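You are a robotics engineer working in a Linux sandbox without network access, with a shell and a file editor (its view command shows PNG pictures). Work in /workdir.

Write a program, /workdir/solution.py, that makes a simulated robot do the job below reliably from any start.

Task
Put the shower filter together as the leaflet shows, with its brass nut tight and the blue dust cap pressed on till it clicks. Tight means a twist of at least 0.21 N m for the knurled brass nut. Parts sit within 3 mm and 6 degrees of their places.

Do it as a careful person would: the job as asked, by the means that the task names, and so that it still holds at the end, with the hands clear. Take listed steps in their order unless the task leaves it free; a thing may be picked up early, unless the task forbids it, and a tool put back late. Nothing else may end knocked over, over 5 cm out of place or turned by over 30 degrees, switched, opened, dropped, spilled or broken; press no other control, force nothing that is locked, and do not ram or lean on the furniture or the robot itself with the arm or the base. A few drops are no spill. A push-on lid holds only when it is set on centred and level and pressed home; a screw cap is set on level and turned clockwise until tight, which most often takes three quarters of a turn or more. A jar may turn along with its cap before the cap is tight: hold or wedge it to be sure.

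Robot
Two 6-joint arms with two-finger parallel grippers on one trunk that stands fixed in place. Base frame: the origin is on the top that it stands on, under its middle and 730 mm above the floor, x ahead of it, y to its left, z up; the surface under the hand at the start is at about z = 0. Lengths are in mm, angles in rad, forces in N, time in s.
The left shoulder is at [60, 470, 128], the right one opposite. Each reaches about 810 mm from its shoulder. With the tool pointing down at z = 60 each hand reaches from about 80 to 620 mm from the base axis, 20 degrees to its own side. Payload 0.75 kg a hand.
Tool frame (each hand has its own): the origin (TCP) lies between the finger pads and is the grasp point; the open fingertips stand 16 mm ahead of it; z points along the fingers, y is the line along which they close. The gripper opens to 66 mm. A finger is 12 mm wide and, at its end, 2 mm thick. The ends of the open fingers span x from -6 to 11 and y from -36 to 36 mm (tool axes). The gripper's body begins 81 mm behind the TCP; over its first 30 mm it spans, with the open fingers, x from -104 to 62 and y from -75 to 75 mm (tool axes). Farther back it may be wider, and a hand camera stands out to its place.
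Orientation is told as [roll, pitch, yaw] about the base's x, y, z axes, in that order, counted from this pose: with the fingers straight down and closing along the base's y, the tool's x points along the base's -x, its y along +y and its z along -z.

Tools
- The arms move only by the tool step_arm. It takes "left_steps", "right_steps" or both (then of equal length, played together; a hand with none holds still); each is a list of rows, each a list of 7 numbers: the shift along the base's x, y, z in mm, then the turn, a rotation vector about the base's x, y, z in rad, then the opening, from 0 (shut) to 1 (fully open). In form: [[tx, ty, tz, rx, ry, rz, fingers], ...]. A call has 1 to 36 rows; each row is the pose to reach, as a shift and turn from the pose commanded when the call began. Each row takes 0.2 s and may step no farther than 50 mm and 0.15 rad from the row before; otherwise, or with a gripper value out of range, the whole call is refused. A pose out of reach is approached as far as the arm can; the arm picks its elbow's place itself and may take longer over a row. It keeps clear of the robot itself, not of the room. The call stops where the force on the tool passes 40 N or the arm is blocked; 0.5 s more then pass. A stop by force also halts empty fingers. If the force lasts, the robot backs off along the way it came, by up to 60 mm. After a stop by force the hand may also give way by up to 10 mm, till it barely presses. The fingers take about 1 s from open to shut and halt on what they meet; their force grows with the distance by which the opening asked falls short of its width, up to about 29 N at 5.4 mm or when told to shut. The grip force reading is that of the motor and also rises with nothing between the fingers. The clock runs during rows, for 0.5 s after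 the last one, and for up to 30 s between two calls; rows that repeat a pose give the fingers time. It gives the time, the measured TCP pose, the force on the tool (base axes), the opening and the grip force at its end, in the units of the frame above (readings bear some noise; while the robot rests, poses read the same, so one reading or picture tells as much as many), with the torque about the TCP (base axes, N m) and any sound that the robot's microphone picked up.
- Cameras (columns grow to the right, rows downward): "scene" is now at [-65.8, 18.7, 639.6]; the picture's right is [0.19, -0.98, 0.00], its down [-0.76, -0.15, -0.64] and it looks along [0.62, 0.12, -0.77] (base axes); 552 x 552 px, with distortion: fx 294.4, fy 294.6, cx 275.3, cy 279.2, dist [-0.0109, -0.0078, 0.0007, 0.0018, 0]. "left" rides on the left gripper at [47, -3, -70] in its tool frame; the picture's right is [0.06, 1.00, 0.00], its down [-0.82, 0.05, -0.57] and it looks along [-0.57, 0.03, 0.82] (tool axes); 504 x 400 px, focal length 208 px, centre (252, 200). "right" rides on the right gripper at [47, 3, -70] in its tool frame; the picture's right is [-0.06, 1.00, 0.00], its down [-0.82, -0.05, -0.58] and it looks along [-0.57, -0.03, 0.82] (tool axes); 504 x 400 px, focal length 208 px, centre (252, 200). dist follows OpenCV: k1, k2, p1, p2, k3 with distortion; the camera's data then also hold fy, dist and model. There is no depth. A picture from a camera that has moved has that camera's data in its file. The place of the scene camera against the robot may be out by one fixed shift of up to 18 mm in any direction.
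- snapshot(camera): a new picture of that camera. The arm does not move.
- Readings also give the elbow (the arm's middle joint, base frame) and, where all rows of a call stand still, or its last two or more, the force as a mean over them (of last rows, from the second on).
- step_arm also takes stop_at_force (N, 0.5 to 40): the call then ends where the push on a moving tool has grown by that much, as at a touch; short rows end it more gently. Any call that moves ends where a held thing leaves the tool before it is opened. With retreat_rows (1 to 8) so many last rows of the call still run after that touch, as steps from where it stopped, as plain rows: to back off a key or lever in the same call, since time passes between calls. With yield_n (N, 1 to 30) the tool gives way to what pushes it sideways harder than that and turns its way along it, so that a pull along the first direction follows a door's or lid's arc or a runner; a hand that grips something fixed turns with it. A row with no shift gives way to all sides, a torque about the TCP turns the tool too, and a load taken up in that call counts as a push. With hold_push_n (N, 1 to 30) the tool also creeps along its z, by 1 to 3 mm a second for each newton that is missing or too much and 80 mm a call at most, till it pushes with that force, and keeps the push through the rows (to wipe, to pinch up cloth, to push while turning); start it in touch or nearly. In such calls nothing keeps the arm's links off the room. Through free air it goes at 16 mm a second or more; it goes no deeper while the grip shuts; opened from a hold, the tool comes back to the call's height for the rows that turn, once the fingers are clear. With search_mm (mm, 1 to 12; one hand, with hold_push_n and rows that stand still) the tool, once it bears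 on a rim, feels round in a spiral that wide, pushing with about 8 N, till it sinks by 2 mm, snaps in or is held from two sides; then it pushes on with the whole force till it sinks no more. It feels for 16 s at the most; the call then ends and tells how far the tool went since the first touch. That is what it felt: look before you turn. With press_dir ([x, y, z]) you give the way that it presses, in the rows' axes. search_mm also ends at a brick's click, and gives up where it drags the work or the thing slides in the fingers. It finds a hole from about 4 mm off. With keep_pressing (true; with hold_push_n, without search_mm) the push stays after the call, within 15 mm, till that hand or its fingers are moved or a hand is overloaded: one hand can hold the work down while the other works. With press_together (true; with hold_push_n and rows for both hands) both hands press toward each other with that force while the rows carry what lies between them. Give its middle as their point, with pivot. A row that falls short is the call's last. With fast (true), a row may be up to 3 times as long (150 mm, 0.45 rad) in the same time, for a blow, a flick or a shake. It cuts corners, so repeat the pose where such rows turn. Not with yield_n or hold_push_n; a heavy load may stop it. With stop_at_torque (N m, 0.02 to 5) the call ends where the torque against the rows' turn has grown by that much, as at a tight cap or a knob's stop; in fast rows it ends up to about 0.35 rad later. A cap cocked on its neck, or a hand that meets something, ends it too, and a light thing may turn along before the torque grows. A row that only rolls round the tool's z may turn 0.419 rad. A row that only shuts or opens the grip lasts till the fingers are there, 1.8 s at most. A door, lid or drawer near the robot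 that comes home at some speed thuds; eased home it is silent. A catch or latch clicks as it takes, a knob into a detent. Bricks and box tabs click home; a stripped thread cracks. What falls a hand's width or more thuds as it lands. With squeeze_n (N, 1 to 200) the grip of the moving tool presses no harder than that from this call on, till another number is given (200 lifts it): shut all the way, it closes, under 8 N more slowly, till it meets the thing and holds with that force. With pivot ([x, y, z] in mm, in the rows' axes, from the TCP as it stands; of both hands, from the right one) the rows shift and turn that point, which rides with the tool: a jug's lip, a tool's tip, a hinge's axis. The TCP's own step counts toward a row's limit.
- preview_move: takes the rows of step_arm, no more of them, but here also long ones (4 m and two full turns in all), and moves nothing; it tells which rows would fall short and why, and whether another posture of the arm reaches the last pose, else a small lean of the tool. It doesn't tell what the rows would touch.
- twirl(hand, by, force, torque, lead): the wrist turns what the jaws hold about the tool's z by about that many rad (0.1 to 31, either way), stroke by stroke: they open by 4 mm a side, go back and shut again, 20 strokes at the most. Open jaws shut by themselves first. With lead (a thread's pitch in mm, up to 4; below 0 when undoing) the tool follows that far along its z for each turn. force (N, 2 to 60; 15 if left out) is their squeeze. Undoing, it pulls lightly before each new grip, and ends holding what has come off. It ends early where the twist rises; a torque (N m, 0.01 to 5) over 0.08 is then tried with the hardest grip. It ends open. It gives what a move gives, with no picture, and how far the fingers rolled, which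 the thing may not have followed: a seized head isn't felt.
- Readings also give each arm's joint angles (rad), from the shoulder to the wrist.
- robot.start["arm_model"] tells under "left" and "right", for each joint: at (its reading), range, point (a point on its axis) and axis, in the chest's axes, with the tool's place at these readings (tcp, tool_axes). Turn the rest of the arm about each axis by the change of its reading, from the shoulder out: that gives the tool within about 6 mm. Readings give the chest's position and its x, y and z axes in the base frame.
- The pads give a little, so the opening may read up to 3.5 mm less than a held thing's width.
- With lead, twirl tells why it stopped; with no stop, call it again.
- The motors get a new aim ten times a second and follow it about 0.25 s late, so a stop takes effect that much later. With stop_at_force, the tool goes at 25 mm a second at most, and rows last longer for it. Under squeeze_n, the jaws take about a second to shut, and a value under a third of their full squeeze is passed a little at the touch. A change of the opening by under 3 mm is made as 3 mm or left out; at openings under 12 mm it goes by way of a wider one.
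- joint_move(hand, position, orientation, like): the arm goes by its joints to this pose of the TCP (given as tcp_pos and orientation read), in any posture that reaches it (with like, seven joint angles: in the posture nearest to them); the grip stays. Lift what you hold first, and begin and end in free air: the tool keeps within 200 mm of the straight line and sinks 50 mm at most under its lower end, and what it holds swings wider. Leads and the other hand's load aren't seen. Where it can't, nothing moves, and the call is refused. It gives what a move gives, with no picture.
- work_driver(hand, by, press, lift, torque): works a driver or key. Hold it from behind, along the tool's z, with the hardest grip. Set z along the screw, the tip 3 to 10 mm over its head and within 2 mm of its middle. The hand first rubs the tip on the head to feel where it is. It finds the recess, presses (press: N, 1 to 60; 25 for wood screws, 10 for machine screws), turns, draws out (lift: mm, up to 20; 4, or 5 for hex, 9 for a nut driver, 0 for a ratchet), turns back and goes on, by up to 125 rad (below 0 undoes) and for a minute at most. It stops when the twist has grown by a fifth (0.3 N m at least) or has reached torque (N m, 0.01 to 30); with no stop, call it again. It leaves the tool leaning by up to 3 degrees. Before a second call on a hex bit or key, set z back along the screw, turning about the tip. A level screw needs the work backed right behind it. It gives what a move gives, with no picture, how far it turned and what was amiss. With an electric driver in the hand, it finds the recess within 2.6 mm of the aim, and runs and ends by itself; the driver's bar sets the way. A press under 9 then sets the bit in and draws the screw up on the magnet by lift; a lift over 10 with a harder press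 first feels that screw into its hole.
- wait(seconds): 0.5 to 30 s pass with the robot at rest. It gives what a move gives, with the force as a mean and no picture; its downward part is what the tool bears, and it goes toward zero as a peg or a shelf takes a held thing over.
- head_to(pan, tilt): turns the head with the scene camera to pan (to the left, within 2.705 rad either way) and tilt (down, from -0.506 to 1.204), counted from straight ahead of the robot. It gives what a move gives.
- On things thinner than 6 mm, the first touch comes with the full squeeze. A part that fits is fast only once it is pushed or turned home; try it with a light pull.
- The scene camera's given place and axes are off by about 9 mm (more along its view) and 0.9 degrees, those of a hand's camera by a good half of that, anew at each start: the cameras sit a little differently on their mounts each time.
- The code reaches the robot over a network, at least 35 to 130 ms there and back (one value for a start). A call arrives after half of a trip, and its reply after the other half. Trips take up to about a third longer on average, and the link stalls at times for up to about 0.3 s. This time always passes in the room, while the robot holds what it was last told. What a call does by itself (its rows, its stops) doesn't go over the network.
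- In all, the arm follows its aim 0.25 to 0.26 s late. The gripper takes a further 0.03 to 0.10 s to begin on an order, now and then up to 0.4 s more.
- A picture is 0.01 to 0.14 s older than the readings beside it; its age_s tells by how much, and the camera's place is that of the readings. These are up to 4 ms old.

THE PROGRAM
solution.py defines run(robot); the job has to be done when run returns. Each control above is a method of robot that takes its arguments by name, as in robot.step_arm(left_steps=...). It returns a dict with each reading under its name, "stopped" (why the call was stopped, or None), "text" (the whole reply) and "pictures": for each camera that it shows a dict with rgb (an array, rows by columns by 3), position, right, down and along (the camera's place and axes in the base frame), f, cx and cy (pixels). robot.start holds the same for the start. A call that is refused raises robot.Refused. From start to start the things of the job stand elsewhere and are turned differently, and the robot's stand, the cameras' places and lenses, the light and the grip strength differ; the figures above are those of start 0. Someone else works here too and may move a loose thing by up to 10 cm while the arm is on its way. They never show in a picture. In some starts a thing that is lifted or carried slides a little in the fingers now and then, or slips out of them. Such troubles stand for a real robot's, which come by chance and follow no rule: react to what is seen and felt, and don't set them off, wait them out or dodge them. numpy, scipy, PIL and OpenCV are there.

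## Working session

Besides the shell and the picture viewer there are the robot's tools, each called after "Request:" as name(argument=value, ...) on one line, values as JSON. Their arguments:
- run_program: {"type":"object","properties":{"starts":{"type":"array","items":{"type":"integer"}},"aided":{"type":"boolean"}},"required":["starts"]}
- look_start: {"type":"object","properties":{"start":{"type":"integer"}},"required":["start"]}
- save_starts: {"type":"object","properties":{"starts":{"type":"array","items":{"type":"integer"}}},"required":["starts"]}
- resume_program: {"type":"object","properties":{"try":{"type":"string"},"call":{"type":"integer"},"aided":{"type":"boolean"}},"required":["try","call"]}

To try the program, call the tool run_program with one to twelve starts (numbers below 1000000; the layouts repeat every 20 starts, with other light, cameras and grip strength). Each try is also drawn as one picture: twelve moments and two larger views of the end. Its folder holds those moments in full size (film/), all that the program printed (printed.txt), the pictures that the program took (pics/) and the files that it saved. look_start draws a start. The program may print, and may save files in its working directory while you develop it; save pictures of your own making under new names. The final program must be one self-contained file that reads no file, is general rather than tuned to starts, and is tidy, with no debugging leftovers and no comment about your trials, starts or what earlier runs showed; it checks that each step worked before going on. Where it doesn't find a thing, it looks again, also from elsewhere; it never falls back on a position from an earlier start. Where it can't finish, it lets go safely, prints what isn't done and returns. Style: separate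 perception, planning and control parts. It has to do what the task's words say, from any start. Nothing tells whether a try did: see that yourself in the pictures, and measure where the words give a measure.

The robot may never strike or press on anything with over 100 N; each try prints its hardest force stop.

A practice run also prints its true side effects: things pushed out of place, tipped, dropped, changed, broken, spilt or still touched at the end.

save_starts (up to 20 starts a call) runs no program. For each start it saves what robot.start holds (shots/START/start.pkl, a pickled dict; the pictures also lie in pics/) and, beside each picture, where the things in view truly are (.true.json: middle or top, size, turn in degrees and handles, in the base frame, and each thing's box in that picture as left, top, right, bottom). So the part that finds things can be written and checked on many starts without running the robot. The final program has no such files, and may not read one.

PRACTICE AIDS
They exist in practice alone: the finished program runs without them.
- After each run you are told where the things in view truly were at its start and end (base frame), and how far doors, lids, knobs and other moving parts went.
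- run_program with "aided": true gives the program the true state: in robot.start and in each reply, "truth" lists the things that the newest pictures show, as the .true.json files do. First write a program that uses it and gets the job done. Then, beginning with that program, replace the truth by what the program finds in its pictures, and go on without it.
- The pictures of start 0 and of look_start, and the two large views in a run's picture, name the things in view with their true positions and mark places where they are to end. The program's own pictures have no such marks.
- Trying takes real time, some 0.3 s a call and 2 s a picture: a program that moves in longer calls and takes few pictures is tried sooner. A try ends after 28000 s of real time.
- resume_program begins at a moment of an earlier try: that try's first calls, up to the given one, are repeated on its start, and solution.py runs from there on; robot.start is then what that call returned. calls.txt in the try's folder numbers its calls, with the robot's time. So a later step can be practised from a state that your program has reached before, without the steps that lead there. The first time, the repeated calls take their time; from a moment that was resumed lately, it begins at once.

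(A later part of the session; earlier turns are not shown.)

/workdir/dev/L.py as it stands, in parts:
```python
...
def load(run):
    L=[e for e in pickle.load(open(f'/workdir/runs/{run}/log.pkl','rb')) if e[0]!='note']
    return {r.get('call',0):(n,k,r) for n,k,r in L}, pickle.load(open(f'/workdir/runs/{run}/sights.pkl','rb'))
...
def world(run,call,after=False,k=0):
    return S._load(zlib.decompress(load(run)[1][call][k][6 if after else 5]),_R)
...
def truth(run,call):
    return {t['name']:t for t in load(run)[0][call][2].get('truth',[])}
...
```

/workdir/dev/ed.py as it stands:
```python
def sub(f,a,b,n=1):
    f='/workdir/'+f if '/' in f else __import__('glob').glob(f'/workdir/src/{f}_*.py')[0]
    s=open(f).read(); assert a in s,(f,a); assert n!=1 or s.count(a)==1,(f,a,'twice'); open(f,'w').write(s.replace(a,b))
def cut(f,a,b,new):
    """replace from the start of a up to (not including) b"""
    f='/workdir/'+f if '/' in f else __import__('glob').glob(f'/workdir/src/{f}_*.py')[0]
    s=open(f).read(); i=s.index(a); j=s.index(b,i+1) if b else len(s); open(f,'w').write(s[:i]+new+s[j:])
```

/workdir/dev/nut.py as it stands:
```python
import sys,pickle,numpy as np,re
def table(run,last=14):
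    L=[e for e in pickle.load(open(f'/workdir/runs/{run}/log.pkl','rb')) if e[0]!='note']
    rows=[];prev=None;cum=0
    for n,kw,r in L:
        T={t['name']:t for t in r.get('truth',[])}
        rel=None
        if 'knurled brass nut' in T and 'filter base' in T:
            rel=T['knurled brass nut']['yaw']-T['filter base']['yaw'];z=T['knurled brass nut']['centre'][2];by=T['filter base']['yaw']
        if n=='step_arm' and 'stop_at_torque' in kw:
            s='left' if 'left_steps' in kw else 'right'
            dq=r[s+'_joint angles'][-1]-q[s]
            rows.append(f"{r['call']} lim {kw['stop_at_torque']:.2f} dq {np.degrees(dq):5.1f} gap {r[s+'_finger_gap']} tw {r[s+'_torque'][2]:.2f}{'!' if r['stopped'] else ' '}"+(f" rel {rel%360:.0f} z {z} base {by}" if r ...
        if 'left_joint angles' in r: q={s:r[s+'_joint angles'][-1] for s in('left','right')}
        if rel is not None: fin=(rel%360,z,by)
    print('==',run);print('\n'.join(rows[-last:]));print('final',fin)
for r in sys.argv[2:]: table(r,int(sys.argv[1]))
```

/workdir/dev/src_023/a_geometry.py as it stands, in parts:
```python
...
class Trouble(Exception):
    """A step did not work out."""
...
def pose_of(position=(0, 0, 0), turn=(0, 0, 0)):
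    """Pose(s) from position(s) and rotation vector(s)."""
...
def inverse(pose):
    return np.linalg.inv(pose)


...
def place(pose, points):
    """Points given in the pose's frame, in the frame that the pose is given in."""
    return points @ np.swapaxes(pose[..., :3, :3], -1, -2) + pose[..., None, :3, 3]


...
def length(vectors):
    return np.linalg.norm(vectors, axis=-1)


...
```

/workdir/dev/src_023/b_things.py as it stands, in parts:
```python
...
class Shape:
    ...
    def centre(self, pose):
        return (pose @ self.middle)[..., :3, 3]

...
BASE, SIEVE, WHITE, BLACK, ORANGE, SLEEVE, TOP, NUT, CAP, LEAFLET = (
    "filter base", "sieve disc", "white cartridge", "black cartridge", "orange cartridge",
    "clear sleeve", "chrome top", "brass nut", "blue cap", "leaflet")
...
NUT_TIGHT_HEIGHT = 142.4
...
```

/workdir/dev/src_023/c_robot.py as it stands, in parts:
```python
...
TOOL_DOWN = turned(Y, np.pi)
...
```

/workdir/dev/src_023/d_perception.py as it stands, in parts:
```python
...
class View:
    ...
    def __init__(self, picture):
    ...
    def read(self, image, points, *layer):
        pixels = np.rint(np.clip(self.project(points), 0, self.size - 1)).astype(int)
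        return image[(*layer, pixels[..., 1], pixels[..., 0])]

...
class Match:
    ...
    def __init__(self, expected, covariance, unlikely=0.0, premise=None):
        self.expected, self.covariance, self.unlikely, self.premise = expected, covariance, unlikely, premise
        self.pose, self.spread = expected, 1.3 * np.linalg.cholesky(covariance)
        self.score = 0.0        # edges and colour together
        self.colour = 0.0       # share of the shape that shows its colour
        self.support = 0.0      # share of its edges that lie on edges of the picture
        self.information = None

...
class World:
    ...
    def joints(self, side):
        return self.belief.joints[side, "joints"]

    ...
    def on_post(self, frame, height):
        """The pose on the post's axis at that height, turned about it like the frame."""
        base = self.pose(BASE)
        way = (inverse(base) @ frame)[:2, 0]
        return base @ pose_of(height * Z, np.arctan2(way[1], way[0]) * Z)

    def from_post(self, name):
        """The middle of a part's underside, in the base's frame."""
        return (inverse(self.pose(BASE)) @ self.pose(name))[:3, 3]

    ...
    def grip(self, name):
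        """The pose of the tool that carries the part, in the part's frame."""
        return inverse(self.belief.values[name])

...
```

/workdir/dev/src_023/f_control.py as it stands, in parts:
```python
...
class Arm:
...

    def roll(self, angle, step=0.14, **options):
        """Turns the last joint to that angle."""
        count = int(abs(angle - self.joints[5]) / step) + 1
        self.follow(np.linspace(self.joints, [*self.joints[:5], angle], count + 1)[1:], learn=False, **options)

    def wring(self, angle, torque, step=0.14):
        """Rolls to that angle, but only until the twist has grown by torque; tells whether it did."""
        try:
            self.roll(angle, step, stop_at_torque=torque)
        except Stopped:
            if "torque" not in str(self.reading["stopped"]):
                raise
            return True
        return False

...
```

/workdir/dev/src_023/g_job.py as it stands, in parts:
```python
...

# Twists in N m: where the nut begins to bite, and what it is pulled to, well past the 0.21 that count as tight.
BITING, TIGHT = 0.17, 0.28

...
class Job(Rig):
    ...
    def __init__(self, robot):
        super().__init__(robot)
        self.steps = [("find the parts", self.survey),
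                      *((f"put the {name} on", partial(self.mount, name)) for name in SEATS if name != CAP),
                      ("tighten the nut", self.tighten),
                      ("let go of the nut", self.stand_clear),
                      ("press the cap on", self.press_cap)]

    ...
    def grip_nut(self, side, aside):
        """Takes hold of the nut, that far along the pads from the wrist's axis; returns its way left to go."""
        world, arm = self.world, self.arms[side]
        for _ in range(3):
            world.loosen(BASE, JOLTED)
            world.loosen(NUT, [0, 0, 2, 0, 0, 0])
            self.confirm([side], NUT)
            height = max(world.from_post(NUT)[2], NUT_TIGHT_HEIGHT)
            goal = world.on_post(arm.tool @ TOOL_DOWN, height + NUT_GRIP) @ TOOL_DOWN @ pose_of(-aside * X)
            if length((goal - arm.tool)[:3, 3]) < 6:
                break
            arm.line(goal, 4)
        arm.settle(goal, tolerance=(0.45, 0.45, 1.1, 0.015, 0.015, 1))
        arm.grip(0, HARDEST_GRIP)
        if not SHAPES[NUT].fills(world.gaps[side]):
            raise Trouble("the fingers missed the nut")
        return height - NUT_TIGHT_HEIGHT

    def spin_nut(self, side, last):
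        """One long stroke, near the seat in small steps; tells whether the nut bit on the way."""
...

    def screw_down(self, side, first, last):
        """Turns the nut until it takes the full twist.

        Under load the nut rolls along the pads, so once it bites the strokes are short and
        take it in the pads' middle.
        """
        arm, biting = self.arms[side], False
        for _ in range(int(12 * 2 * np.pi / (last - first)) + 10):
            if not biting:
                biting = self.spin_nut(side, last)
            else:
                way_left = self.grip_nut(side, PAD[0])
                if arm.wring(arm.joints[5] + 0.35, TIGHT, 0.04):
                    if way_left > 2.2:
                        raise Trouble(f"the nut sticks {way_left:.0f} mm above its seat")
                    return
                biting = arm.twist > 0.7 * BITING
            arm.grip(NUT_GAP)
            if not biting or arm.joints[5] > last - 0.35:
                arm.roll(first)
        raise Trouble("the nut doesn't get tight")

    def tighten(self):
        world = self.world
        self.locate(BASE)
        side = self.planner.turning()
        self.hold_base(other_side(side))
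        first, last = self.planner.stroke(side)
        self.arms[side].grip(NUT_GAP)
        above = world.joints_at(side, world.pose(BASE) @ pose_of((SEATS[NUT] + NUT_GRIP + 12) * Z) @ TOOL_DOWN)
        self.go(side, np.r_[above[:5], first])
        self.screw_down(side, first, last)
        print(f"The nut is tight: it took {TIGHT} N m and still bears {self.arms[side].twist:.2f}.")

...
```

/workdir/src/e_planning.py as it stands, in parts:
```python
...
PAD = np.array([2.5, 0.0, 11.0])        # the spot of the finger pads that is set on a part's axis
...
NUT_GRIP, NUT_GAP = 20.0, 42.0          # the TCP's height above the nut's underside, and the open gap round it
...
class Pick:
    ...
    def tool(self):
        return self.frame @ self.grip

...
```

```bash
cd /workdir/dev; python3 nut.py 200 023_start5 | awk '$9>0.19 || /!/' | cut -c1-70 | head -50;  python3 nut.py 200 023_start4 | awk '$9>0.15 || /!/' | cut -c1-70; grep -h "TROUBLE" ../runs/023_start4/trace.txt ../runs/023_start5/trace.txt | cut -c1-130
```

```text
546 lim 0.17 dq  -3.2 gap 28.4 tw -0.06! rel 39 z 148.0 base -74.0
569 lim 0.17 dq -13.4 gap 29.0 tw 0.24  rel 315 z 148.0 base -74.0
589 lim 0.17 dq -13.0 gap 28.1 tw 0.28  rel 311 z 148.0 base -75.0
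608 lim 0.28 dq -18.7 gap 28.1 tw 0.42  rel 309 z 148.0 base -75.0
626 lim 0.28 dq -18.9 gap 28.4 tw 0.36  rel 307 z 148.0 base -75.0
657 lim 0.28 dq -18.9 gap 29.0 tw 0.25  rel 306 z 148.0 base -75.0
665 lim 0.28 dq -19.0 gap 28.1 tw 0.23  rel 306 z 148.0 base -75.0
694 lim 0.17 dq -13.4 gap 28.7 tw 0.27  rel 307 z 148.0 base -76.0
716 lim 0.17 dq -13.6 gap 29.0 tw 0.30  rel 306 z 148.0 base -76.0
731 lim 0.17 dq -13.4 gap 29.0 tw 0.01! rel 306 z 148.0 base -76.0
764 lim 0.28 dq -19.0 gap 28.1 tw 0.33  rel 305 z 148.0 base -77.0
782 lim 0.28 dq -19.1 gap 28.4 tw 0.27  rel 305 z 148.0 base -78.0
801 lim 0.17 dq -12.7 gap 29.0 tw 0.23  rel 304 z 148.0 base -78.0
820 lim 0.17 dq -12.7 gap 29.0 tw 0.21  rel 305 z 148.0 base -79.0
851 lim 0.28 dq -19.4 gap 28.1 tw 0.33  rel 305 z 148.0 base -79.0
874 lim 0.17 dq -12.7 gap 29.0 tw 0.34  rel 304 z 148.0 base -79.0
893 lim 0.28 dq -19.1 gap 29.0 tw 0.25  rel 304 z 148.0 base -79.0
903 lim 0.28 dq -19.4 gap 27.8 tw 0.23  rel 303 z 148.0 base -78.0
917 lim 0.17 dq -12.3 gap 29.0 tw 0.34  rel 303 z 148.0 base -79.0
933 lim 0.17 dq -12.3 gap 29.0 tw 0.32  rel 303 z 148.0 base -79.0
952 lim 0.17 dq  -4.0 gap 28.1 tw 0.00! rel 303 z 148.0 base -79.0
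975 lim 0.17 dq -12.9 gap 28.7 tw 0.30  rel 302 z 148.0 base -79.0
998 lim 0.17 dq -12.5 gap 28.7 tw 0.35  rel 302 z 148.0 base -79.0
1013 lim 0.17 dq -12.7 gap 29.0 tw 0.34  rel 302 z 148.0 base -79.0
1032 lim 0.17 dq -12.6 gap 29.0 tw 0.31  rel 302 z 148.0 base -79.0
1055 lim 0.17 dq -12.5 gap 28.7 tw 0.38  rel 302 z 148.0 base -79.0
1078 lim 0.17 dq  -9.3 gap 28.4 tw -0.06! rel 302 z 148.0 base -79.0
1098 lim 0.17 dq  -3.0 gap 28.1 tw -0.21! rel 301 z 148.0 base -79.0
1120 lim 0.28 dq -18.8 gap 28.1 tw 0.35  rel 301 z 148.0 base -79.0
1140 lim 0.28 dq -18.7 gap 28.1 tw 0.38  rel 301 z 148.0 base -80.0
1162 lim 0.28 dq -18.7 gap 28.4 tw 0.31  rel 300 z 148.0 base -80.0
1186 lim 0.28 dq -18.4 gap 28.4 tw 0.35  rel 300 z 148.0 base -81.0
1211 lim 0.17 dq -13.7 gap 28.1 tw 0.31  rel 300 z 148.0 base -81.0
1248 lim 0.17 dq -12.5 gap 28.4 tw 0.37  rel 299 z 148.0 base -81.0
1265 lim 0.17 dq  -9.0 gap 28.1 tw -0.14! rel 299 z 148.0 base -81.0
1276 lim 0.28 dq  -8.0 gap 11.3 tw -0.05! rel 300 z 148.0 base -83.0
1297 lim 0.17 dq -11.2 gap 28.1 tw 0.03! rel 300 z 148.0 base -83.0
1316 lim 0.28 dq -18.9 gap 28.1 tw 0.33  rel 299 z 148.0 base -83.0
1339 lim 0.17 dq -12.7 gap 28.4 tw 0.35  rel 299 z 148.0 base -83.0
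1353 lim 0.28 dq -18.7 gap 28.7 tw 0.35  rel 299 z 148.0 base -83.0
1372 lim 0.17 dq -13.1 gap 28.1 tw 0.39  rel 298 z 148.0 base -83.0
1390 lim 0.28 dq -18.9 gap 28.4 tw 0.27  rel 298 z 148.0 base -83.0
1413 lim 0.17 dq -12.7 gap 28.1 tw 0.33  rel 298 z 148.0 base -83.0
1430 lim 0.28 dq -15.2 gap 28.1 tw -0.10! rel 298 z 148.0 base -83.0
678 lim 0.17 dq -262.8 gap 28.0 tw -0.01! rel 156 z 153.0 base 122.0
726 lim 0.17 dq -13.5 gap 11.2 tw -0.01! rel 349 z 151.0 base 122.0
804 lim 0.17 dq -13.2 gap 29.2 tw 0.23  rel 117 z 148.0 base 127.0
827 lim 0.17 dq -12.7 gap 28.0 tw 0.31  rel 116 z 148.0 base 127.0
838 lim 0.28 dq -19.0 gap 29.2 tw 0.32  rel 109 z 148.0 base 127.0
846 lim 0.28 dq -19.6 gap 28.0 tw 0.16  rel 109 z 148.0 base 127.0
857 lim 0.28 dq  -4.3 gap 28.0 tw -0.04! rel 109 z 148.0 base 126.0
[48] TROUBLE the sieve disc has slid in the fingers
[678] TROUBLE the left arm was stopped (stopped in row 36 (left hand): the torque grew by the amount asked; the commanded pose is 
[726] TROUBLE the left arm was stopped (stopped in row 3 (left hand): the held thing left the tool; the commanded pose is now the 
[857] TROUBLE the left arm was stopped (stopped in row 5 (left hand): the torque grew by the amount asked; the commanded pose is n
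[546] TROUBLE the left arm was stopped (stopped in row 4 (left hand): the torque grew by the amount asked; the commanded pose is n
[671] TROUBLE the brass nut doesn't show where it should be
[731] TROUBLE the left arm was stopped (stopped in row 5 (left hand): the torque grew by the amount asked; the commanded pose is n
[934] TROUBLE the nut doesn't get tight
[952] TROUBLE the left arm was stopped (stopped in row 4 (left hand): the torque grew by the amount asked; the commanded pose is n
[1078] TROUBLE the left arm was stopped (stopped in row 4 (left hand): the torque grew by the amount asked; the commanded pose is 
[1098] TROUBLE the left arm was stopped (stopped in row 4 (left hand): the torque grew by the amount asked; the commanded pose is 
[1226] TROUBLE the nut doesn't get tight
[1265] TROUBLE the left arm was stopped (stopped in row 5 (left hand): the torque grew by the amount asked; the commanded pose is 
[1276] TROUBLE the left arm was stopped (stopped in row 5 (left hand): the held thing left the tool; the commanded pose is now the
[1297] TROUBLE the left arm was stopped (stopped in row 5 (left hand): the torque grew by the amount asked; the commanded pose is 
[1430] TROUBLE the left arm was stopped (stopped in row 10 (left hand): the torque grew by the amount asked; the commanded pose is
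[1588] TROUBLE the blue cap doesn't slide on
```

```bash
cd /workdir; awk '/> tighten/{f=1} /> press_cap/{f=0} f' runs/023_start4/trace.txt | grep -v '> grip_nut\|> hold' | cut -c1-130 | head -24; cd dev; OMP_NUM_THREADS=1 python3 -c "
from L import *
C,Sg=load('023_start4')
for k in range(664,728):
    n,kw,r=C[k];T=truth('023_start4',k)
    if n=='step_arm' and ('stop_at_torque' in kw or 'squeeze_n' in kw):
        print(k,len(kw.get('left_steps',[])),r['left_tcp_pos'],round(r['left_joint angles'][-1],2),r['left_finger_gap'],np.rint(r['left_force']),r['left_torque'][2],np.rint(r['right_force']),T.get('filter base',{}).get('centre'),T.get('filter base',{}).get('yaw'),T.get('filter base',{}).get('tilt'))
    elif n=='snapshot':
        w=world('023_start4',k,1); print(k,'look',place(inverse(w.tool('left')),w.centre(NUT)),Sg[k][0][4] and NUT in Sg[k][0][4])
"
```

```text
[601] > tighten
[614]    press 18 [4.1, 2.6, 21.3] 
[627]    grip_nut 0.7 10.3 28.4 24.0 0.08
[641]    grip_nut 2.5 8.9 28.8 24.3 0.02
[653]    grip_nut 0.7 9.0 28.0 24.2 0.12
[665]    grip_nut 0.7 7.7 28.4 24.4 0.05
[677]    grip_nut 0.7 6.9 28.8 24.5
[678] TROUBLE the left arm was stopped (stopped in row 36 (left hand): the torque grew by the amount asked; the commanded pose is 
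[689]    grip_nut 2.5 5.7 28.8 24.4 0.03
[701]    grip_nut 0.7 5.5 28.0 23.7 0.04
[713]    grip_nut 0.7 4.3 28.8 23.4 0.07
[725]    grip_nut 0.7 3.1 28.0 24.3
[726] TROUBLE the left arm was stopped (stopped in row 3 (left hand): the held thing left the tool; the commanded pose is now the 
[729] > tighten
[737]    press 18 [8.1, 6.7, 20.8] 
[750]    grip_nut 0.7 2.7 28.0 23.7 0.06
[759]    grip_nut 0.7 1.3 28.8 23.5 0.03 0.06 0.04 0.09 0.05 0.07 0.03 0.06 0.03 0.06 0.02 0.05 0.08 0.13 0.07 0.07
[785]    grip_nut 2.5 0.5 28.0 23.8 0.10
[797]    grip_nut 0.7 0.6 28.8 24.4 0.04 0.10 0.04 0.08 0.06 0.06 0.23
[814]    grip_nut 2.5 0.0 29.2 24.3 0.11
[826]    grip_nut 0.7 1.0 28.8 24.0 0.31
[837]    grip_nut 2.5 0.0 28.0 24.1 0.32
[845]    grip_nut 2.5 0.0 29.2 24.1 0.16
[856]    grip_nut 2.5 0.0 28.0 24.2
665 2 [331.7, 2.9, 166.5] 2.3 28.4 [-4.  8.  1.] -0.04 [-0. -0. 21.] [335.0, 15.0, 83.0] 121.0 0
666 36 [333.3, 3.0, 166.0] -2.3 28.0 [-2.  6.  0.] 0.05 [-0.  1. 21.] [335.0, 15.0, 83.0] 121.0 0
667 2 [331.8, 3.7, 167.5] -2.3 42.0 [-9. 16. -8.] 0.0 [-0. -1. 22.] [335.0, 15.0, 83.0] 121.0 0
669 look [[ 0.73 -1.41 12.75]] True
677 2 [332.2, 5.0, 164.9] 2.3 28.8 [ 3. -3.  0.] 0.05 [-0. -0. 22.] [335.0, 15.0, 83.0] 121.0 0
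678 36 [332.2, 4.6, 163.8] -2.29 28.0 [  6. -10.   6.] -0.01 [ 1.  0. 21.] [334.0, 16.0, 83.0] 122.0 0
679 2 [332.5, 4.4, 161.4] -2.29 42.0 [  7. -14.   6.] 0.0 [ 1.  0. 21.] [334.0, 16.0, 83.0] 122.0 0
681 look [[2.11 0.13 9.73]] True
689 2 [332.5, 5.9, 168.0] 2.29 28.8 [ 2. -4.  0.] 0.03 [-1.  0. 22.] [334.0, 16.0, 83.0] 122.0 0
690 12 [332.8, 5.9, 167.9] 1.94 28.8 [-6. 10. -5.] 0.03 [-0. -1. 21.] [334.0, 16.0, 83.0] 122.0 0
691 2 [333.0, 5.6, 166.0] 1.94 42.0 [ 10. -18.   6.] 0.03 [-0. -0. 21.] [334.0, 16.0, 83.0] 122.0 0
693 look [[ 1.79  0.64 12.99]] True
701 2 [332.6, 5.2, 166.8] 2.3 28.0 [  9. -16.   7.] 0.02 [-0.  0. 21.] [334.0, 16.0, 83.0] 122.0 0
702 36 [332.4, 5.0, 166.6] -2.3 28.0 [ 10. -20.  10.] 0.04 [ 1.  1. 22.] [334.0, 16.0, 83.0] 122.0 0
703 2 [333.0, 5.1, 165.0] -2.3 41.6 [ 11. -18.   6.] 0.04 [ 0. -0. 21.] [334.0, 16.0, 83.0] 122.0 0
705 look [[1.77 0.73 8.41]] True
713 2 [332.6, 5.4, 165.7] 2.3 28.8 [0. 2. 0.] 0.01 [ 0.  0. 22.] [334.0, 16.0, 83.0] 122.0 0
714 36 [331.7, 5.1, 165.7] -2.29 28.0 [ 4. -9.  4.] 0.07 [-0.  0. 21.] [335.0, 17.0, 83.0] 123.0 0
715 2 [332.7, 4.8, 165.7] -2.29 42.0 [ 10. -17.   5.] 0.02 [-0.  0. 22.] [334.0, 17.0, 83.0] 123.0 0
717 look [[0.38 1.44 9.19]] True
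725 2 [332.1, 4.7, 170.6] 2.3 28.0 [ 4. -6.  4.] 0.01 [ 0. -1. 21.] [334.0, 17.0, 83.0] 123.0 0
726 36 [331.7, 4.1, 172.8] 2.06 11.2 [ 10. -18.  12.] -0.01 [ 0.  0. 20.] [335.0, 17.0, 83.0] 122.0 0
727 2 [331.4, 4.1, 172.9] 2.06 25.2 [-7. 11. -7.] -0.03 [-1.  0. 21.] [335.0, 17.0, 83.0] 122.0 0
```

```bash
cd /workdir/dev; python3 - <<'EOF'
from ed import *
sub('g','''# Twists in N m: where the nut begins to bite, and what it is pulled to, well past the 0.21 that count as tight.
BITING, TIGHT = 0.17, 0.28''','''# Twists in N m: where the nut begins to bite, and what it has to bear twice over. That is the
# 0.21 that count as tight, with room for the wrist's friction and the reading's noise.
BITING, TIGHT = 0.17, 0.31
SHORT_STROKE = 0.06 * np.arange(1, 11)''')
sub('g','''        super().__init__(robot)
        self.steps''','''        super().__init__(robot)
        self.twists = [0.0, 0.0]
        self.steps''')
sub('g','''            height = max(world.from_post(NUT)[2], NUT_TIGHT_HEIGHT)
            goal = world.on_post(arm.tool @ TOOL_DOWN, height + NUT_GRIP) @ TOOL_DOWN @ pose_of(-aside * X)''',
'''            way_left = world.from_post(NUT)[2] - NUT_TIGHT_HEIGHT
            height = NUT_TIGHT_HEIGHT + NUT_GRIP + max(way_left - 2.5, 0)
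            goal = world.on_post(arm.tool @ TOOL_DOWN, height) @ TOOL_DOWN @ pose_of(-aside * X)''')
sub('g','''        return height - NUT_TIGHT_HEIGHT
''','''        return way_left
''')
cut('g','    def screw_down','    def tighten','''    def pull_nut(self, side):
        """One short stroke in tiny steps that notes the twists; tells whether the nut bites.

        Under load the nut rolls along the pads, so it is taken in their middle.
        """
        arm, twists = self.arms[side], []
        way_left = self.grip_nut(side, PAD[0])
        start = arm.tool
        for angle in arm.joints[5] + SHORT_STROKE:
            arm.roll(angle)
            twists.append(arm.twist)
            if arm.twist > TIGHT and way_left > 2.5:
                raise Trouble(f"the nut sticks {way_left:.0f} mm above its seat")
            self.twists.append(arm.twist)
            if self.tight() or length((arm.tool - start)[:2, 3]) > 2.2:
                break
        return max(twists) > 0.8 * BITING

    def tight(self):
        return sorted(self.twists)[-2] > TIGHT

    def screw_down(self, side, first, last):
        """Turns the nut, stroke by stroke between those angles of the wrist, until it is tight."""
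        arm, biting = self.arms[side], False
        for _ in range(int(10 * 2 * np.pi / (last - first)) + 10):
            biting = self.pull_nut(side) if biting else self.spin_nut(side, last)
            arm.grip(NUT_GAP)
            if self.tight():
                return
            if not biting or arm.joints[5] + SHORT_STROKE[-1] > last:
                arm.roll(first)
        raise Trouble("the nut doesn't get tight")

''')
sub('g','''        print(f"The nut is tight: it took {TIGHT} N m and still bears {self.arms[side].twist:.2f}.")''','''        print(f"The nut is tight: it bore a twist of {max(self.twists):.2f} N m.")''')
EOF
grep -n "def wring" -A10 ../src/f_control.py | head -3; sed -n 330,665p ../src/d_perception.py
```

```text
146:    def wring(self, angle, torque, step=0.14):
147-        """Rolls to that angle, but only until the twist has grown by torque; tells whether it did."""
148-        try:
    """Poses at the origin that between them cover the thing's look from afar."""
    shape = SHAPES[name]
    if name == LEAFLET:
        leaning = turned(Y, LEAFLET_LEAN - np.pi / 2) @ pose_of(shape.radius * X)
        return list(turned(Z, np.arange(-0.4, 0.41, 0.1)) @ leaning)
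    if not shape.round:
        return list(turned(Z, np.arange(6) * np.pi / 12))
    return [pose_of(BOARD_HEIGHT / 2 * Z)] + lying_poses(shape) * (name == SLEEVE)


class World:
    """Where the arms, the cameras and the things truly are, as learnt from pictures."""

    def __init__(self, robot):
        self.robot, self.belief = robot, Belief()
        self.located = set()    # things whose place is known
        self.studied = set()    # of those, the ones that a hand's camera has made out in full
        self.held = dict.fromkeys(SIDES)
        self.at_post = set()    # parts that were last let go on the post
        self.stack = []         # of those, the ones that were seen to sit there
        self.shoulders, self.gaps, self.table_colours = {}, {}, {}
        start, declare = robot.start, self.belief.declare
        for side in SIDES:
            self.shoulders[side] = shoulder_pose(start, side)
            mount = inverse(read_tool(start, side)) @ read_camera(start["pictures"][side])
            declare((side, "shoulder"), self.shoulders[side], [3, 3, 3, 0.006, 0.006, 0.004])
            declare((side, "joints"), np.zeros(6), [0.015, 0.01, 0.01, 0.04, 0.03, 0.04], (side, "shoulder"))
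            declare((side, "tool"), np.eye(4), PLAY, (side, "joints"))
            declare(side, mount, [6, 6, 7, 0.01, 0.01, 0.01], (side, "tool"))
            self.belief.joints[side, "joints"] = joints_for(inverse(self.shoulders[side]) @ read_tool(start, side))
        declare("head", read_camera(start["pictures"]["scene"]), 0)
        declare("scene", np.eye(4), [12, 12, 14, 0.015, 0.015, 0.015], "head")
        self.note(start)

    # The arms

    def note(self, reading):
        """Takes in the arms' readings. An arm's play changes as it travels."""
        for side in SIDES:
            joints, play = joints_for(inverse(self.shoulders[side]) @ read_tool(reading, side)), (side, "tool")
            kept = np.exp(-abs(joints - self.joints(side)).sum() / 0.6)
            self.belief.joints[side, "joints"], self.gaps[side] = joints, reading[side + "_finger_gap"]
            self.belief.values[play] = moved(kept * motion_between(np.eye(4), self.belief.values[play]))
            self.belief.forget(play, kept, PLAY * np.sqrt(1 - kept ** 2))

    def joints(self, side):
        return self.belief.joints[side, "joints"]

    def tool(self, side):
        return self.belief.pose((side, "tool"))

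    def links_at(self, side, joints):
        """True poses of the links and the tool at these joint readings."""
        values = self.belief.values
        *links, tool = (values[side, "shoulder"] @ link for link in link_poses(joints + values[side, "joints"]))
        return [*links, tool @ values[side, "tool"]]

    def joints_at(self, side, tool):
        """Joint readings at which the tool truly has that pose."""
        values = self.belief.values
        flange = inverse(values[side, "shoulder"]) @ tool @ inverse(values[side, "tool"])
        return joints_for(flange) - values[side, "joints"]

    # The things

    def pose(self, name):
        return self.belief.pose(name)

    def centre(self, name):
        return SHAPES[name].centre(self.pose(name))

    def neighbours(self, name):
        """The other located things, without those that ride on this one."""
        return self.located - {name, *(self.stack if name == BASE else ())}

    def on_post(self, frame, height):
        """The pose on the post's axis at that height, turned about it like the frame."""
        base = self.pose(BASE)
        way = (inverse(base) @ frame)[:2, 0]
        return base @ pose_of(height * Z, np.arctan2(way[1], way[0]) * Z)

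    def from_post(self, name):
        """The middle of a part's underside, in the base's frame."""
        return (inverse(self.pose(BASE)) @ self.pose(name))[:3, 3]

    def nearest_step(self, point):
        """How far a point lies outside the nearest board or foot plate, and in what direction."""
        steps = [(np.inf, X)]
        for name in self.located & {BASE, *BOARDS}:
            pose = self.pose(name)
            local = place(inverse(pose), point)[0] * [1, 1, 0]
            beyond = abs(local) - SHAPES[name].radius
            outward = np.maximum(beyond, 0) if beyond.max() > 0 else 1.0 * (beyond == beyond[:2].max())
            steps.append((length(outward) if beyond.max() > 0 else beyond.max(),
                          pose[:3, :3] @ unit(outward * np.sign(local))))
        return min(steps, key=lambda step: step[0])

    def put(self, name, pose, sigma, parent=None):
        """Takes the thing to be at that pose, riding on the parent, within sigma in the parent's axes."""
        pose = inverse(self.belief.pose(parent)) @ pose
        self.belief.declare(name, pose, sigma, parent, SHAPES[name].pivot(pose))
        self.located.add(name)

    def loosen(self, name, sigma):
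        """Allows for the thing having moved by about sigma, in its parent's axes."""
        self.belief.forget(name, 1, sigma, SHAPES[name].pivot(self.belief.values[name]))

    def lose(self, name):
        self.located.discard(name)
        self.studied.discard(name)
        if name in self.stack:
            self.stack.remove(name)

    def sides_near(self, name):
        """The hands, an empty one first, and of two empty ones the one whose shoulder is nearer."""
        return sorted(SIDES, key=lambda side: (self.held[side] is not None,
                                               length(self.shoulders[side][:3, 3] - self.centre(name))))

    # What the hands carry

    def holder(self, name):
        return next((side for side in SIDES if self.held[side] == name), None)

    def grip(self, name):
        """The pose of the tool that carries the part, in the part's frame."""
        return inverse(self.belief.values[name])

    def take(self, name, side, pose):
        self.put(name, pose, GRIPPED, (side, "tool"))
        self.held[side] = name
        self.at_post.discard(name)

    def release(self, side):
        """The part leaves the hand; where it comes to rest remains to be seen."""
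        name, self.held[side] = self.held[side], None
        if length(self.from_post(name)[:2]) < 15:
            self.at_post.add(name)
        self.put(name, self.pose(name), LOOSE)
        self.lose(name)

    # Pictures

    def turn_head(self, pan, tilt):
        self.robot.head_to(pan=pan, tilt=tilt)
        self.belief.forget("scene", 1, [5, 5, 5, 0.004, 0.004, 0.004])

    def snapshot(self, camera):
        return Sight(self, camera, self.robot.snapshot(camera=camera)["pictures"][camera])


class Sight:
    """One picture set against the world, to find things in it and to correct the world by."""

    def __init__(self, world, camera, picture):
        self.world, self.belief, self.camera, self.view = world, world.belief, camera, View(picture)
        if camera == "scene":
            self.belief.values["head"] = read_camera(picture)
        self.cover_robot()
        table = self.view.table_colour(place(self.from_base(), self.bare_table()))
        if table is not None:
            world.table_colours[camera] = table
        self.view.develop(world.table_colours.get(camera, np.log([140, 102, 74])))

    def from_base(self):
        return inverse(self.belief.pose(self.camera))

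    def cover_robot(self):
        world, from_base = self.world, self.from_base()
        for side in SIDES:
            links = world.links_at(side, world.joints(side))
            for link, corners in ARM_HULLS + HAND_HULLS * (side != self.camera):
                pose = world.shoulders[side] if link is None else links[link]
                self.view.cover(place(from_base @ pose, corners))
            for corners in Fingers(world.gaps[side]).corners:
                self.view.cover(place(from_base @ links[-1], corners))
        if self.camera == "scene":
            self.view.cover(place(from_base, rod_corners(HEAD_POST.radius, 0, 60)))

    def bare_table(self):
        points = table_grid(12)
        for name in self.world.located:
            points = points[SHAPES[name].distance(place(inverse(self.world.pose(name)), points)) > 12]
        return points

    def matcher(self, name):
        from_base = self.from_base()
        others = [(from_base @ self.world.pose(other), SHAPES[other])
                  for other in self.world.neighbours(name) - set(BOARDS)]
        riders = [(self.belief.values[part], SHAPES[part]) for part in self.world.stack if name == BASE]
        return Matcher(self.view, SHAPES[name], others, riders)

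    def expect(self, key, shape, *more):
        expected, _, covariance = self.belief.relative(self.camera, key, shape.error)
        return Match(expected, covariance, *more)

    def accept(self, key, shape, match):
        self.belief.correct(self.camera, key, shape.error, match.pose, match.information)

    def set_camera(self):
        """Learns from the fingers' edges how the hand's camera sits on its mount."""
        key, fingers = (self.camera, "tool"), Fingers(self.world.gaps[self.camera])
        self.view.uncover()
        match = Matcher(self.view, fingers).best(self.expect(key, fingers) for _ in range(3))
        if match.support > 0.6:
            self.accept(key, fingers, match)

    def track(self, name, slack):
        """Looks for a located thing at its place or, less readily, within slack of it.

        Tells True if it is there, False if it is gone, and None if the picture doesn't say.
        """
        matcher, shape, pose = self.matcher(name), SHAPES[name], self.world.pose(name)
        edge_share, body_share = matcher.shares_in_view(self.from_base() @ pose)
        if edge_share < 0.3:
            return None
        matches = [self.expect(name, shape) for _ in range(2)]
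        if slack is not None:
            root = adjoint(shape.pivot(self.belief.values[name])) * slack
            matches += [Match(matches[0].expected, matches[0].covariance + root @ root.T, 0.08, slack)
                        for _ in range(3)]
        match = matcher.best(matches)
        if match.support < (0.55 if match.colour > 0.25 else 0.7) or match.surprise > 5:
            return False if body_share > 0.6 and match.colour < 0.25 else None
        if match.premise is not None:
            self.world.loosen(name, match.premise)
        self.accept(name, shape, match)
        return True

    def candidates(self, name, matcher, near, reach):
        """The places, best first, where the picture shows the thing's colour in its size."""
        shape, from_base = SHAPES[name], self.from_base()
        spots = table_grid(np.clip(shape.radius / 4, 3, 12))
        if near is not None:
            spots = spots[length((spots - near)[:, :2]) < reach]
        spots = spots[Matcher(self.view, shape, matcher.others).visible(spots + shape.middle[:3, 3], from_base)]
        for other in self.world.neighbours(name):
            if (other in BOARDS) == (name in BOARDS):
                points = place(inverse(self.world.pose(other)), spots + (22 if other == BASE else 8) * Z)
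                spots = spots[SHAPES[other].distance(points) > 0.4 * shape.radius]
        poses = np.concatenate([shifted(pose, spots) for pose in usual_poses(name)])
        thin = slice(None, None, 2)
        _, scores = matcher.colour_scores(from_base @ poses, shape.inner[thin], shape.outer[thin])
        middles, found = shape.centre(poses), []
        while len(found) < 3 and len(scores) and scores.max() > 0.12:
            found.append(poses[scores.argmax()])
            scores[length(middles - middles[scores.argmax()]) < 1.5 * shape.radius] = 0
        return found

    def in_line(self, pose, shape, point):
        """The pose shifted level until the shape's centre is on the line of sight to the point."""
        centre, ray = shape.centre(pose), point - self.belief.pose(self.camera)[:3, 3]
        return shifted(pose, point + ray * (centre[2] - point[2]) / ray[2] - centre)

    def rests(self, name, candidate):
        """How a thing at about that place may rest: (pose, sigma, how unlikely that is) each."""
        shape, spot = SHAPES[name], SHAPES[name].centre(candidate)
        if not shape.round:
            return [(candidate, FLAT, 0)]
        if self.camera == "scene":
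            return [(self.in_line(pose, shape, spot), PROPPED, 0) for pose in usual_poses(name)]
        outside, outward = self.world.nearest_step(spot)
        rests = [(pose, LOOSE, 0.05) for pose in lying_poses(shape)]
        for flipped, pose in enumerate(upright_poses(shape)):
            ways = [(pose, FLAT, 0.15 * (outside < shape.radius - 8)),
                    (shifted(pose, BOARD_HEIGHT * Z), FLAT, 0.15 * (outside > 8))]
            if -4 < outside < 1.3 * shape.radius + 6:
                ways += [(propped(shape, outside, outward) @ pose, PROPPED, 0.03)] * 2
            ways += [(pose_of(6 * Z, 0.3 * hinge) @ pose, LOOSE, 0.2) for hinge in heading(np.arange(5) * 0.4 * np.pi)]
            rests += [(pose, sigma, unlikely + 0.03 * flipped) for pose, sigma, unlikely in ways]
        return [(self.in_line(pose, shape, spot), *more) for pose, *more in rests]

    def find(self, name, near=None, reach=0.0):
        """Seeks the thing anew, anywhere or within reach of a place; tells whether it was found."""
        shape, matcher, matches = SHAPES[name], self.matcher(name), []
        candidates = self.candidates(name, matcher, near, reach)
        if name in self.world.located and shape.round:
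            candidates = candidates[:2] + [self.world.pose(name)]
        for candidate in candidates:
            for pose, sigma, unlikely in self.rests(name, candidate):
                self.belief.declare("guess", pose, sigma, about=shape.pivot(pose))
                matches.append(self.expect("guess", shape, unlikely, (pose, sigma)))
                matches[-1].pin(shape.middle, np.clip(0.25 * shape.radius, 3, 10))
        if not matches:
            return False
        match = matcher.best(matches)
        if match.worth < 0.65 or match.colour < 0.2 and match.support < 0.7:
            return False
        pose, sigma = match.premise
        if shape.round and length(match.pose[:3, 3]) > 220:
            sigma = np.maximum(sigma, [0, 0, 4, 0.1, 0.1, 0])
        self.world.put(name, pose, sigma)
        match.expected, _, match.covariance = self.belief.relative(self.camera, name, shape.error)
        matcher.refine(match)
        self.accept(name, shape, match)
        if self.camera != "scene":
            self.world.studied.add(name)
        return True

    def find_on_post(self, name):
        """Seeks the part on the post, from its seat upward; tells whether it was found."""
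        world = self.world
        world.lose(name)
        self.review()
        places = [(height, THREADED) for height in np.arange(SEATS[name], POST_HEIGHT, 12)]
        for height, sigma in [*places, (POST_HEIGHT - 1, COCKED)]:
            world.put(name, world.pose(BASE) @ pose_of(height * Z), sigma, BASE)
            if self.track(name, None):
                world.studied.add(name)
                return True
        world.lose(name)
        return False

    def review(self, anew=None, slack=None):
        """Checks the things near the camera against the world; returns those that it made out.

        The thing named by anew is sought afresh; slack tells how far others may have moved.
        """
        world, seen = self.world, set()
        slack = {BASE: SHOVED, world.held[self.camera]: SLID, **(slack or {})}
        for name in [name for name in SHAPES if name in {anew, *world.located} - {*world.stack[:-2]}]:
            shape, spot, pose = SHAPES[name], world.centre(name), self.from_base() @ world.pose(name)
            distance, found = length(shape.centre(pose)), None
            if name == anew:
                found = False
            elif name in world.studied or not shape.round:
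                found = self.track(name, slack.get(name)) if distance < 400 or name == LEAFLET else None
            elif distance < 330 and self.matcher(name).shares_in_view(pose)[1] > 0.9:
                found = False
            if found is False and name not in world.stack and not world.holder(name):
                found = self.find(name, spot, 130)
                if not found and name in SEATS:
                    world.lose(name)
            if found:
                seen.add(name)
                world.studied.add(name)
        return seen
```

```bash
cd /workdir/dev; python3 - <<'EOF'
from ed import *
sub('f','''    def roll(self, angle, step=0.14, **options):
        """Turns the last joint to that angle."""
        count = int(abs(angle - self.joints[5]) / step) + 1''','''    def roll(self, angle, **options):
        """Turns the last joint to that angle."""
        count = int(abs(angle - self.joints[5]) / 0.14) + 1''')
sub('f','def wring(self, angle, torque, step=0.14):','def wring(self, angle, torque):')
sub('f','self.roll(angle, step, stop_at_torque=torque)','self.roll(angle, stop_at_torque=torque)')
EOF
cd ..; python3 - <<'EOF'
import re,glob
for d in sorted(glob.glob('runs/023_*'),key=lambda d:int(d.split('start')[1])):
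    L=open(d+'/trace.txt').read().split('\n');o=[];cur=None;last=0
    for l in L:
        m=re.match(r'\[(\d+)\] +(.*)',l)
        if not m: continue
        k,t=int(m.group(1)),m.group(2)
        if t.startswith('> mount') or t.startswith('> tighten'):
            n=t.split()[2][:3] if 'mount' in t else 'TIG'
            if not cur or cur[0]!=n:
                if cur: cur[1]=k-cur[1]
                cur=[n,k,0,0];o.append(cur)
        if t.startswith('> align'): cur[2]+=1
        if t.startswith('TROUBLE') and cur: cur[3]+=1
    cur[1]=k-cur[1]
    print(d[9:],' '.join(f"{n}:{c}/{a}{'!'*t}" for n,c,a,t in o),k)
EOF
```

```text
start1 sie:33/1 whi:103/2 bla:57/2 ora:34/1 cle:66/2 chr:43/1 bra:66/1 TIG:207/0!! blu:72/1 701
start2 sie:65/1 whi:44/1 bla:75/2 ora:33/1 cle:86/2 chr:37/1 bra:92/2 TIG:178/0! blu:61/2 691
start3 sie:83/2 whi:140/4 bla:49/1 ora:30/1 cle:44/2 chr:76/1 bra:33/1 TIG:247/0!! blu:80/1 804
start4 sie:121/4! whi:84/2 bla:31/1 ora:100/2 cle:104/4 chr:75/1 bra:68/1 TIG:261/0!!! blu:46/1 908
start5 sie:39/1 whi:96/2 bla:59/1 ora:68/1 cle:55/2 chr:47/1 bra:38/1 TIG:1013/0!!!!!!!!!!!! blu:250/9! 1685
start7 sie:67/1 whi:179/7! bla:32/1 ora:40/1 cle:63/2 chr:40/1 bra:41/1 TIG:139/0!!! blu:120/3 741
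start10 sie:78/2 whi:33/1 bla:39/0!!!!!!!! 166
start11 sie:57/2 whi:73/2 bla:40/1 ora:93/2 cle:338/11!!! chr:149/3 bra:32/1 TIG:169/0! blu:137/2! 1106
start12 sie:32/1 whi:30/1! bla:32/1 ora:36/1!! cle:82/2 chr:76/1 bra:96/2 TIG:211/0! blu:104/3 717
start16 sie:80/2! whi:55/1 bla:215/4 ora:52/1! cle:83/3 chr:49/1 bra:60/1 TIG:279/0! blu:49/1! 940
start17 sie:35/1 whi:62/1! bla:36/1 ora:118/2 cle:85/3 chr:87/2 bra:55/1 TIG:146/0! blu:84/1 726
start18 sie:61/3! whi:41/1 bla:40/1 ora:67/1 cle:77/3 chr:34/1 bra:40/1 TIG:156/0! blu:94/1!! 630
```

```bash
cd /workdir; grep TROUBLE runs/023_start{12,16,17,18,11}/trace.txt | cut -c10-120; awk '/> mount clear/{f=1} /> mount chrome/{f=0} f' runs/023_start11/trace.txt | grep -v '> align\|> enter\|> rel\|> seated' | cut -c1-130
```

```text
start12/trace.txt:[54] TROUBLE the white cartridge lies otherwise than it seemed
start12/trace.txt:[116] TROUBLE the orange cartridge lies otherwise than it seemed
start12/trace.txt:[119] TROUBLE the orange cartridge lies otherwise than it seemed
start12/trace.txt:[607] TROUBLE the left arm was stopped (stopped in row 8 (left hand): the torque grew by the 
start16/trace.txt:[30] TROUBLE the fingers missed the sieve disc
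start16/trace.txt:[381] TROUBLE the orange cartridge slipped out of the left hand
start16/trace.txt:[885] TROUBLE the right arm was stopped (stopped in row 4 (right hand): the torque grew by th
start16/trace.txt:[921] TROUBLE the blue cap doesn't show where it should be
start17/trace.txt:[57] TROUBLE the white cartridge lies otherwise than it seemed
start17/trace.txt:[637] TROUBLE the left arm was stopped (stopped in row 10 (left hand): the torque grew by the
start18/trace.txt:[59] TROUBLE the sieve disc has slid in the fingers
start18/trace.txt:[530] TROUBLE the left arm was stopped (stopped in row 7 (left hand): the torque grew by the 
start18/trace.txt:[539] TROUBLE the blue cap lies otherwise than it seemed
start18/trace.txt:[566] TROUBLE the blue cap lies otherwise than it seemed
start11/trace.txt:[466] TROUBLE the clear sleeve has slid in the fingers
start11/trace.txt:[487] TROUBLE the clear sleeve has slid in the fingers
start11/trace.txt:[545] TROUBLE the clear sleeve has slid in the fingers
start11/trace.txt:[963] TROUBLE the left arm was stopped (stopped in row 4 (left hand): the torque grew by the 
start11/trace.txt:[1085] TROUBLE the left arm was stopped (out of reach)
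[281] > mount clear sleeve
[281] > fetch clear sleeve
[296]    fetch right 54.6 lean 44 grip [-5.4 -0.2 89.4]
[296] > thread clear sleeve right
[347]    align 2 [0. 0.] [-0.6 -1.4  8.1  0.4 -2.1 14.9]
[380]    slack clear sleeve
[398]    align 2 [0. 0.] [ 2.3 -4.5 14.5 -0.3 -3.3 36.7]
[422]    slack clear sleeve
[449]    align 2 [1.1 0. ] [ 1.  -0.   0.6  0.7 -2.3 29.4]
[452]    enter [ -0.7   0.3 109.4]
[460]    align 2 [0. 0.] [ 1.4 -0.1  6.7 -0.2 -1.4 -0.5]
[463]    slack clear sleeve
[466] TROUBLE the clear sleeve has slid in the fingers
[467] > mount clear sleeve
[467] > thread clear sleeve right
[472]    slack clear sleeve
[478]    slack clear sleeve
[487]    slack clear sleeve
[487] TROUBLE the clear sleeve has slid in the fingers
[488] > mount clear sleeve
[488] > thread clear sleeve right
[503]    slack clear sleeve
[521]    slack clear sleeve
[529]    slack filter base
[539]    align 2 [0. 0.] [-0.3  0.  -0.4  1.3 -5.9  9.8]
[541]    slack filter base
[542]    slack clear sleeve
[545]    slack clear sleeve
[545] TROUBLE the clear sleeve has slid in the fingers
[546] > mount clear sleeve
[546] > thread clear sleeve right
[550]    slack filter base
[558]    slack clear sleeve
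[576]    align 2 [0. 0.] [ 0.1 -0.   2.5 -0.2 -2.4 -2.9]
[579]    enter [ -1.5  -0.1 111.8]
[598]    align 2 [0. 0.] [ 1.3  0.4  9.6 -0.4 -1.1  1. ]
[601]    slack clear sleeve
[604]    slack clear sleeve
[613]    align 2 [0. 0.] [ 0.9 -0.2  9.9 -0.4 -1.1  1. ]
[616]    enter [-0.4  0.3 35. ]
[616]    release_height 0
[619]    seated clear sleeve True [ 0.1  0.6 -0.6]
```

```bash
cd /workdir; awk '/> press_cap/{f=1} f' runs/023_start5/trace.txt | grep -v '> align\|> enter\|> rel\|> seated' | cut -c1-130;  awk '/> mount white/{f=1} /> mount black/{f=0} f' runs/023_start7/trace.txt | grep -v '> align\|> enter\|> rel\|> seated' | cut -c1-130
```

```text
[1435] > press_cap
[1435] > mount blue cap
[1435] > fetch blue cap
[1447]    fetch right 18.6 lean 32 grip [-6.1  0.  24.6]
[1447] > thread blue cap right
[1452]    slack blue cap
[1462]    slack blue cap
[1462]    align 2 [0. 0.] [-0.2 -0.4  0.9 -0.2 -1.3  0.2]
[1468]    slack blue cap
[1477]    slack blue cap
[1477]    align 2 [0. 0.] [-0.4 -0.3  9.2  0.1 -1.6 -1.2]
[1483]    slack blue cap
[1492]    slack blue cap
[1492]    align 2 [1.1 0. ] [ 1.1  0.3  3.9 -0.1 -2.3  0.3]
[1507]    slack blue cap
[1516]    slack blue cap
[1516]    align 2 [-1.1 -0. ] [-1.8 -0.1  3.3  1.  -2.7 -0.6]
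[1522]    slack blue cap
[1531]    slack blue cap
[1531]    align 2 [0.  1.1] [-0.3  1.5  2.4  0.6 -4.2 -0.7]
[1534]    slack blue cap
[1537]    slack blue cap
[1546]    slack blue cap
[1555]    slack blue cap
[1564]    slack blue cap
[1573]    slack blue cap
[1582]    slack blue cap
[1582]    align 2 [-0.  -1.1] [-0.2 -0.8  4.3 -0.1 -4.   0.1]
[1585]    slack blue cap
[1588]    slack blue cap
[1588] TROUBLE the blue cap doesn't slide on
[1589] > press_cap
[1589] > mount blue cap
[1589] > thread blue cap right
[1594]    slack blue cap
[1603]    slack blue cap
[1603]    align 2 [0. 0.] [-0.3  0.3  4.1  0.7  0.   1.3]
[1606]    slack blue cap
[1609]    slack blue cap
[1612]    slack blue cap
[1612]    align 2 [0. 0.] [-0.2 -0.2  7.1 -0.5 -0.8  3.1]
[1645]    slack blue cap
[1663]    align 2 [1.1 0. ] [-0.4  0.5  7.2 -0.7 -2.4  0.4]
[1666]    slack blue cap
[1666]    enter [  1.    1.5 157.9]
[1666]    release_height 0
[1669]    seated blue cap True [-0.  -0.   0.4]
[1678]    press 12 [0.6, -2.2, 18.0] 
[1679]    press 17 [0.1, -1.9, 23.6] 
[1680]    press 22 [-1.3, 1.9, 26.6] snap
[1685]    seated blue cap True [-0.1 -0.  -0.4]
[87] > mount white cartridge
[87] > fetch white cartridge
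[107]    fetch right 42.0 lean 2 grip [ 3.4 -0.3 21. ]
[107] > thread white cartridge right
[111]    slack white cartridge
[138]    align 2 [0. 0.] [-1.2  0.4 10.1 -2.   1.8  2. ]
[162]    align 2 [0. 0.] [-1.3 -0.1 10.5 -0.2  1.7  5.8]
[177]    align 2 [1.1 0. ] [ 0.6 -0.4  4.7 -0.2  2.3 -1.5]
[192]    align 2 [-1.1 -0. ] [-1.5 -0.4  7.2  0.2  2.7 -7.3]
[198]    slack white cartridge
[203]    align 2 [0.  1.1] [-0.5  1.2  3.5  0.3  2.4 -2. ]
[227]    align 2 [-0.  -1.1] [-0.4 -1.2  4.4  0.2  2.3 -0.1]
[233]    slack filter base
[233] TROUBLE the white cartridge doesn't slide on
[234] > mount white cartridge
[234] > thread white cartridge right
[239]    slack filter base
[239]    slack white cartridge
[248]    slack white cartridge
[254]    slack white cartridge
[259]    slack white cartridge
[259]    align 2 [0. 0.] [-0.6 -0.1  8.2  0.5 -0.9 -2.5]
[262]    enter [ -0.1   0.1 158.3]
[262]    release_height 24
[266]    seated white cartridge True [-0.   0.4  0.5]
```

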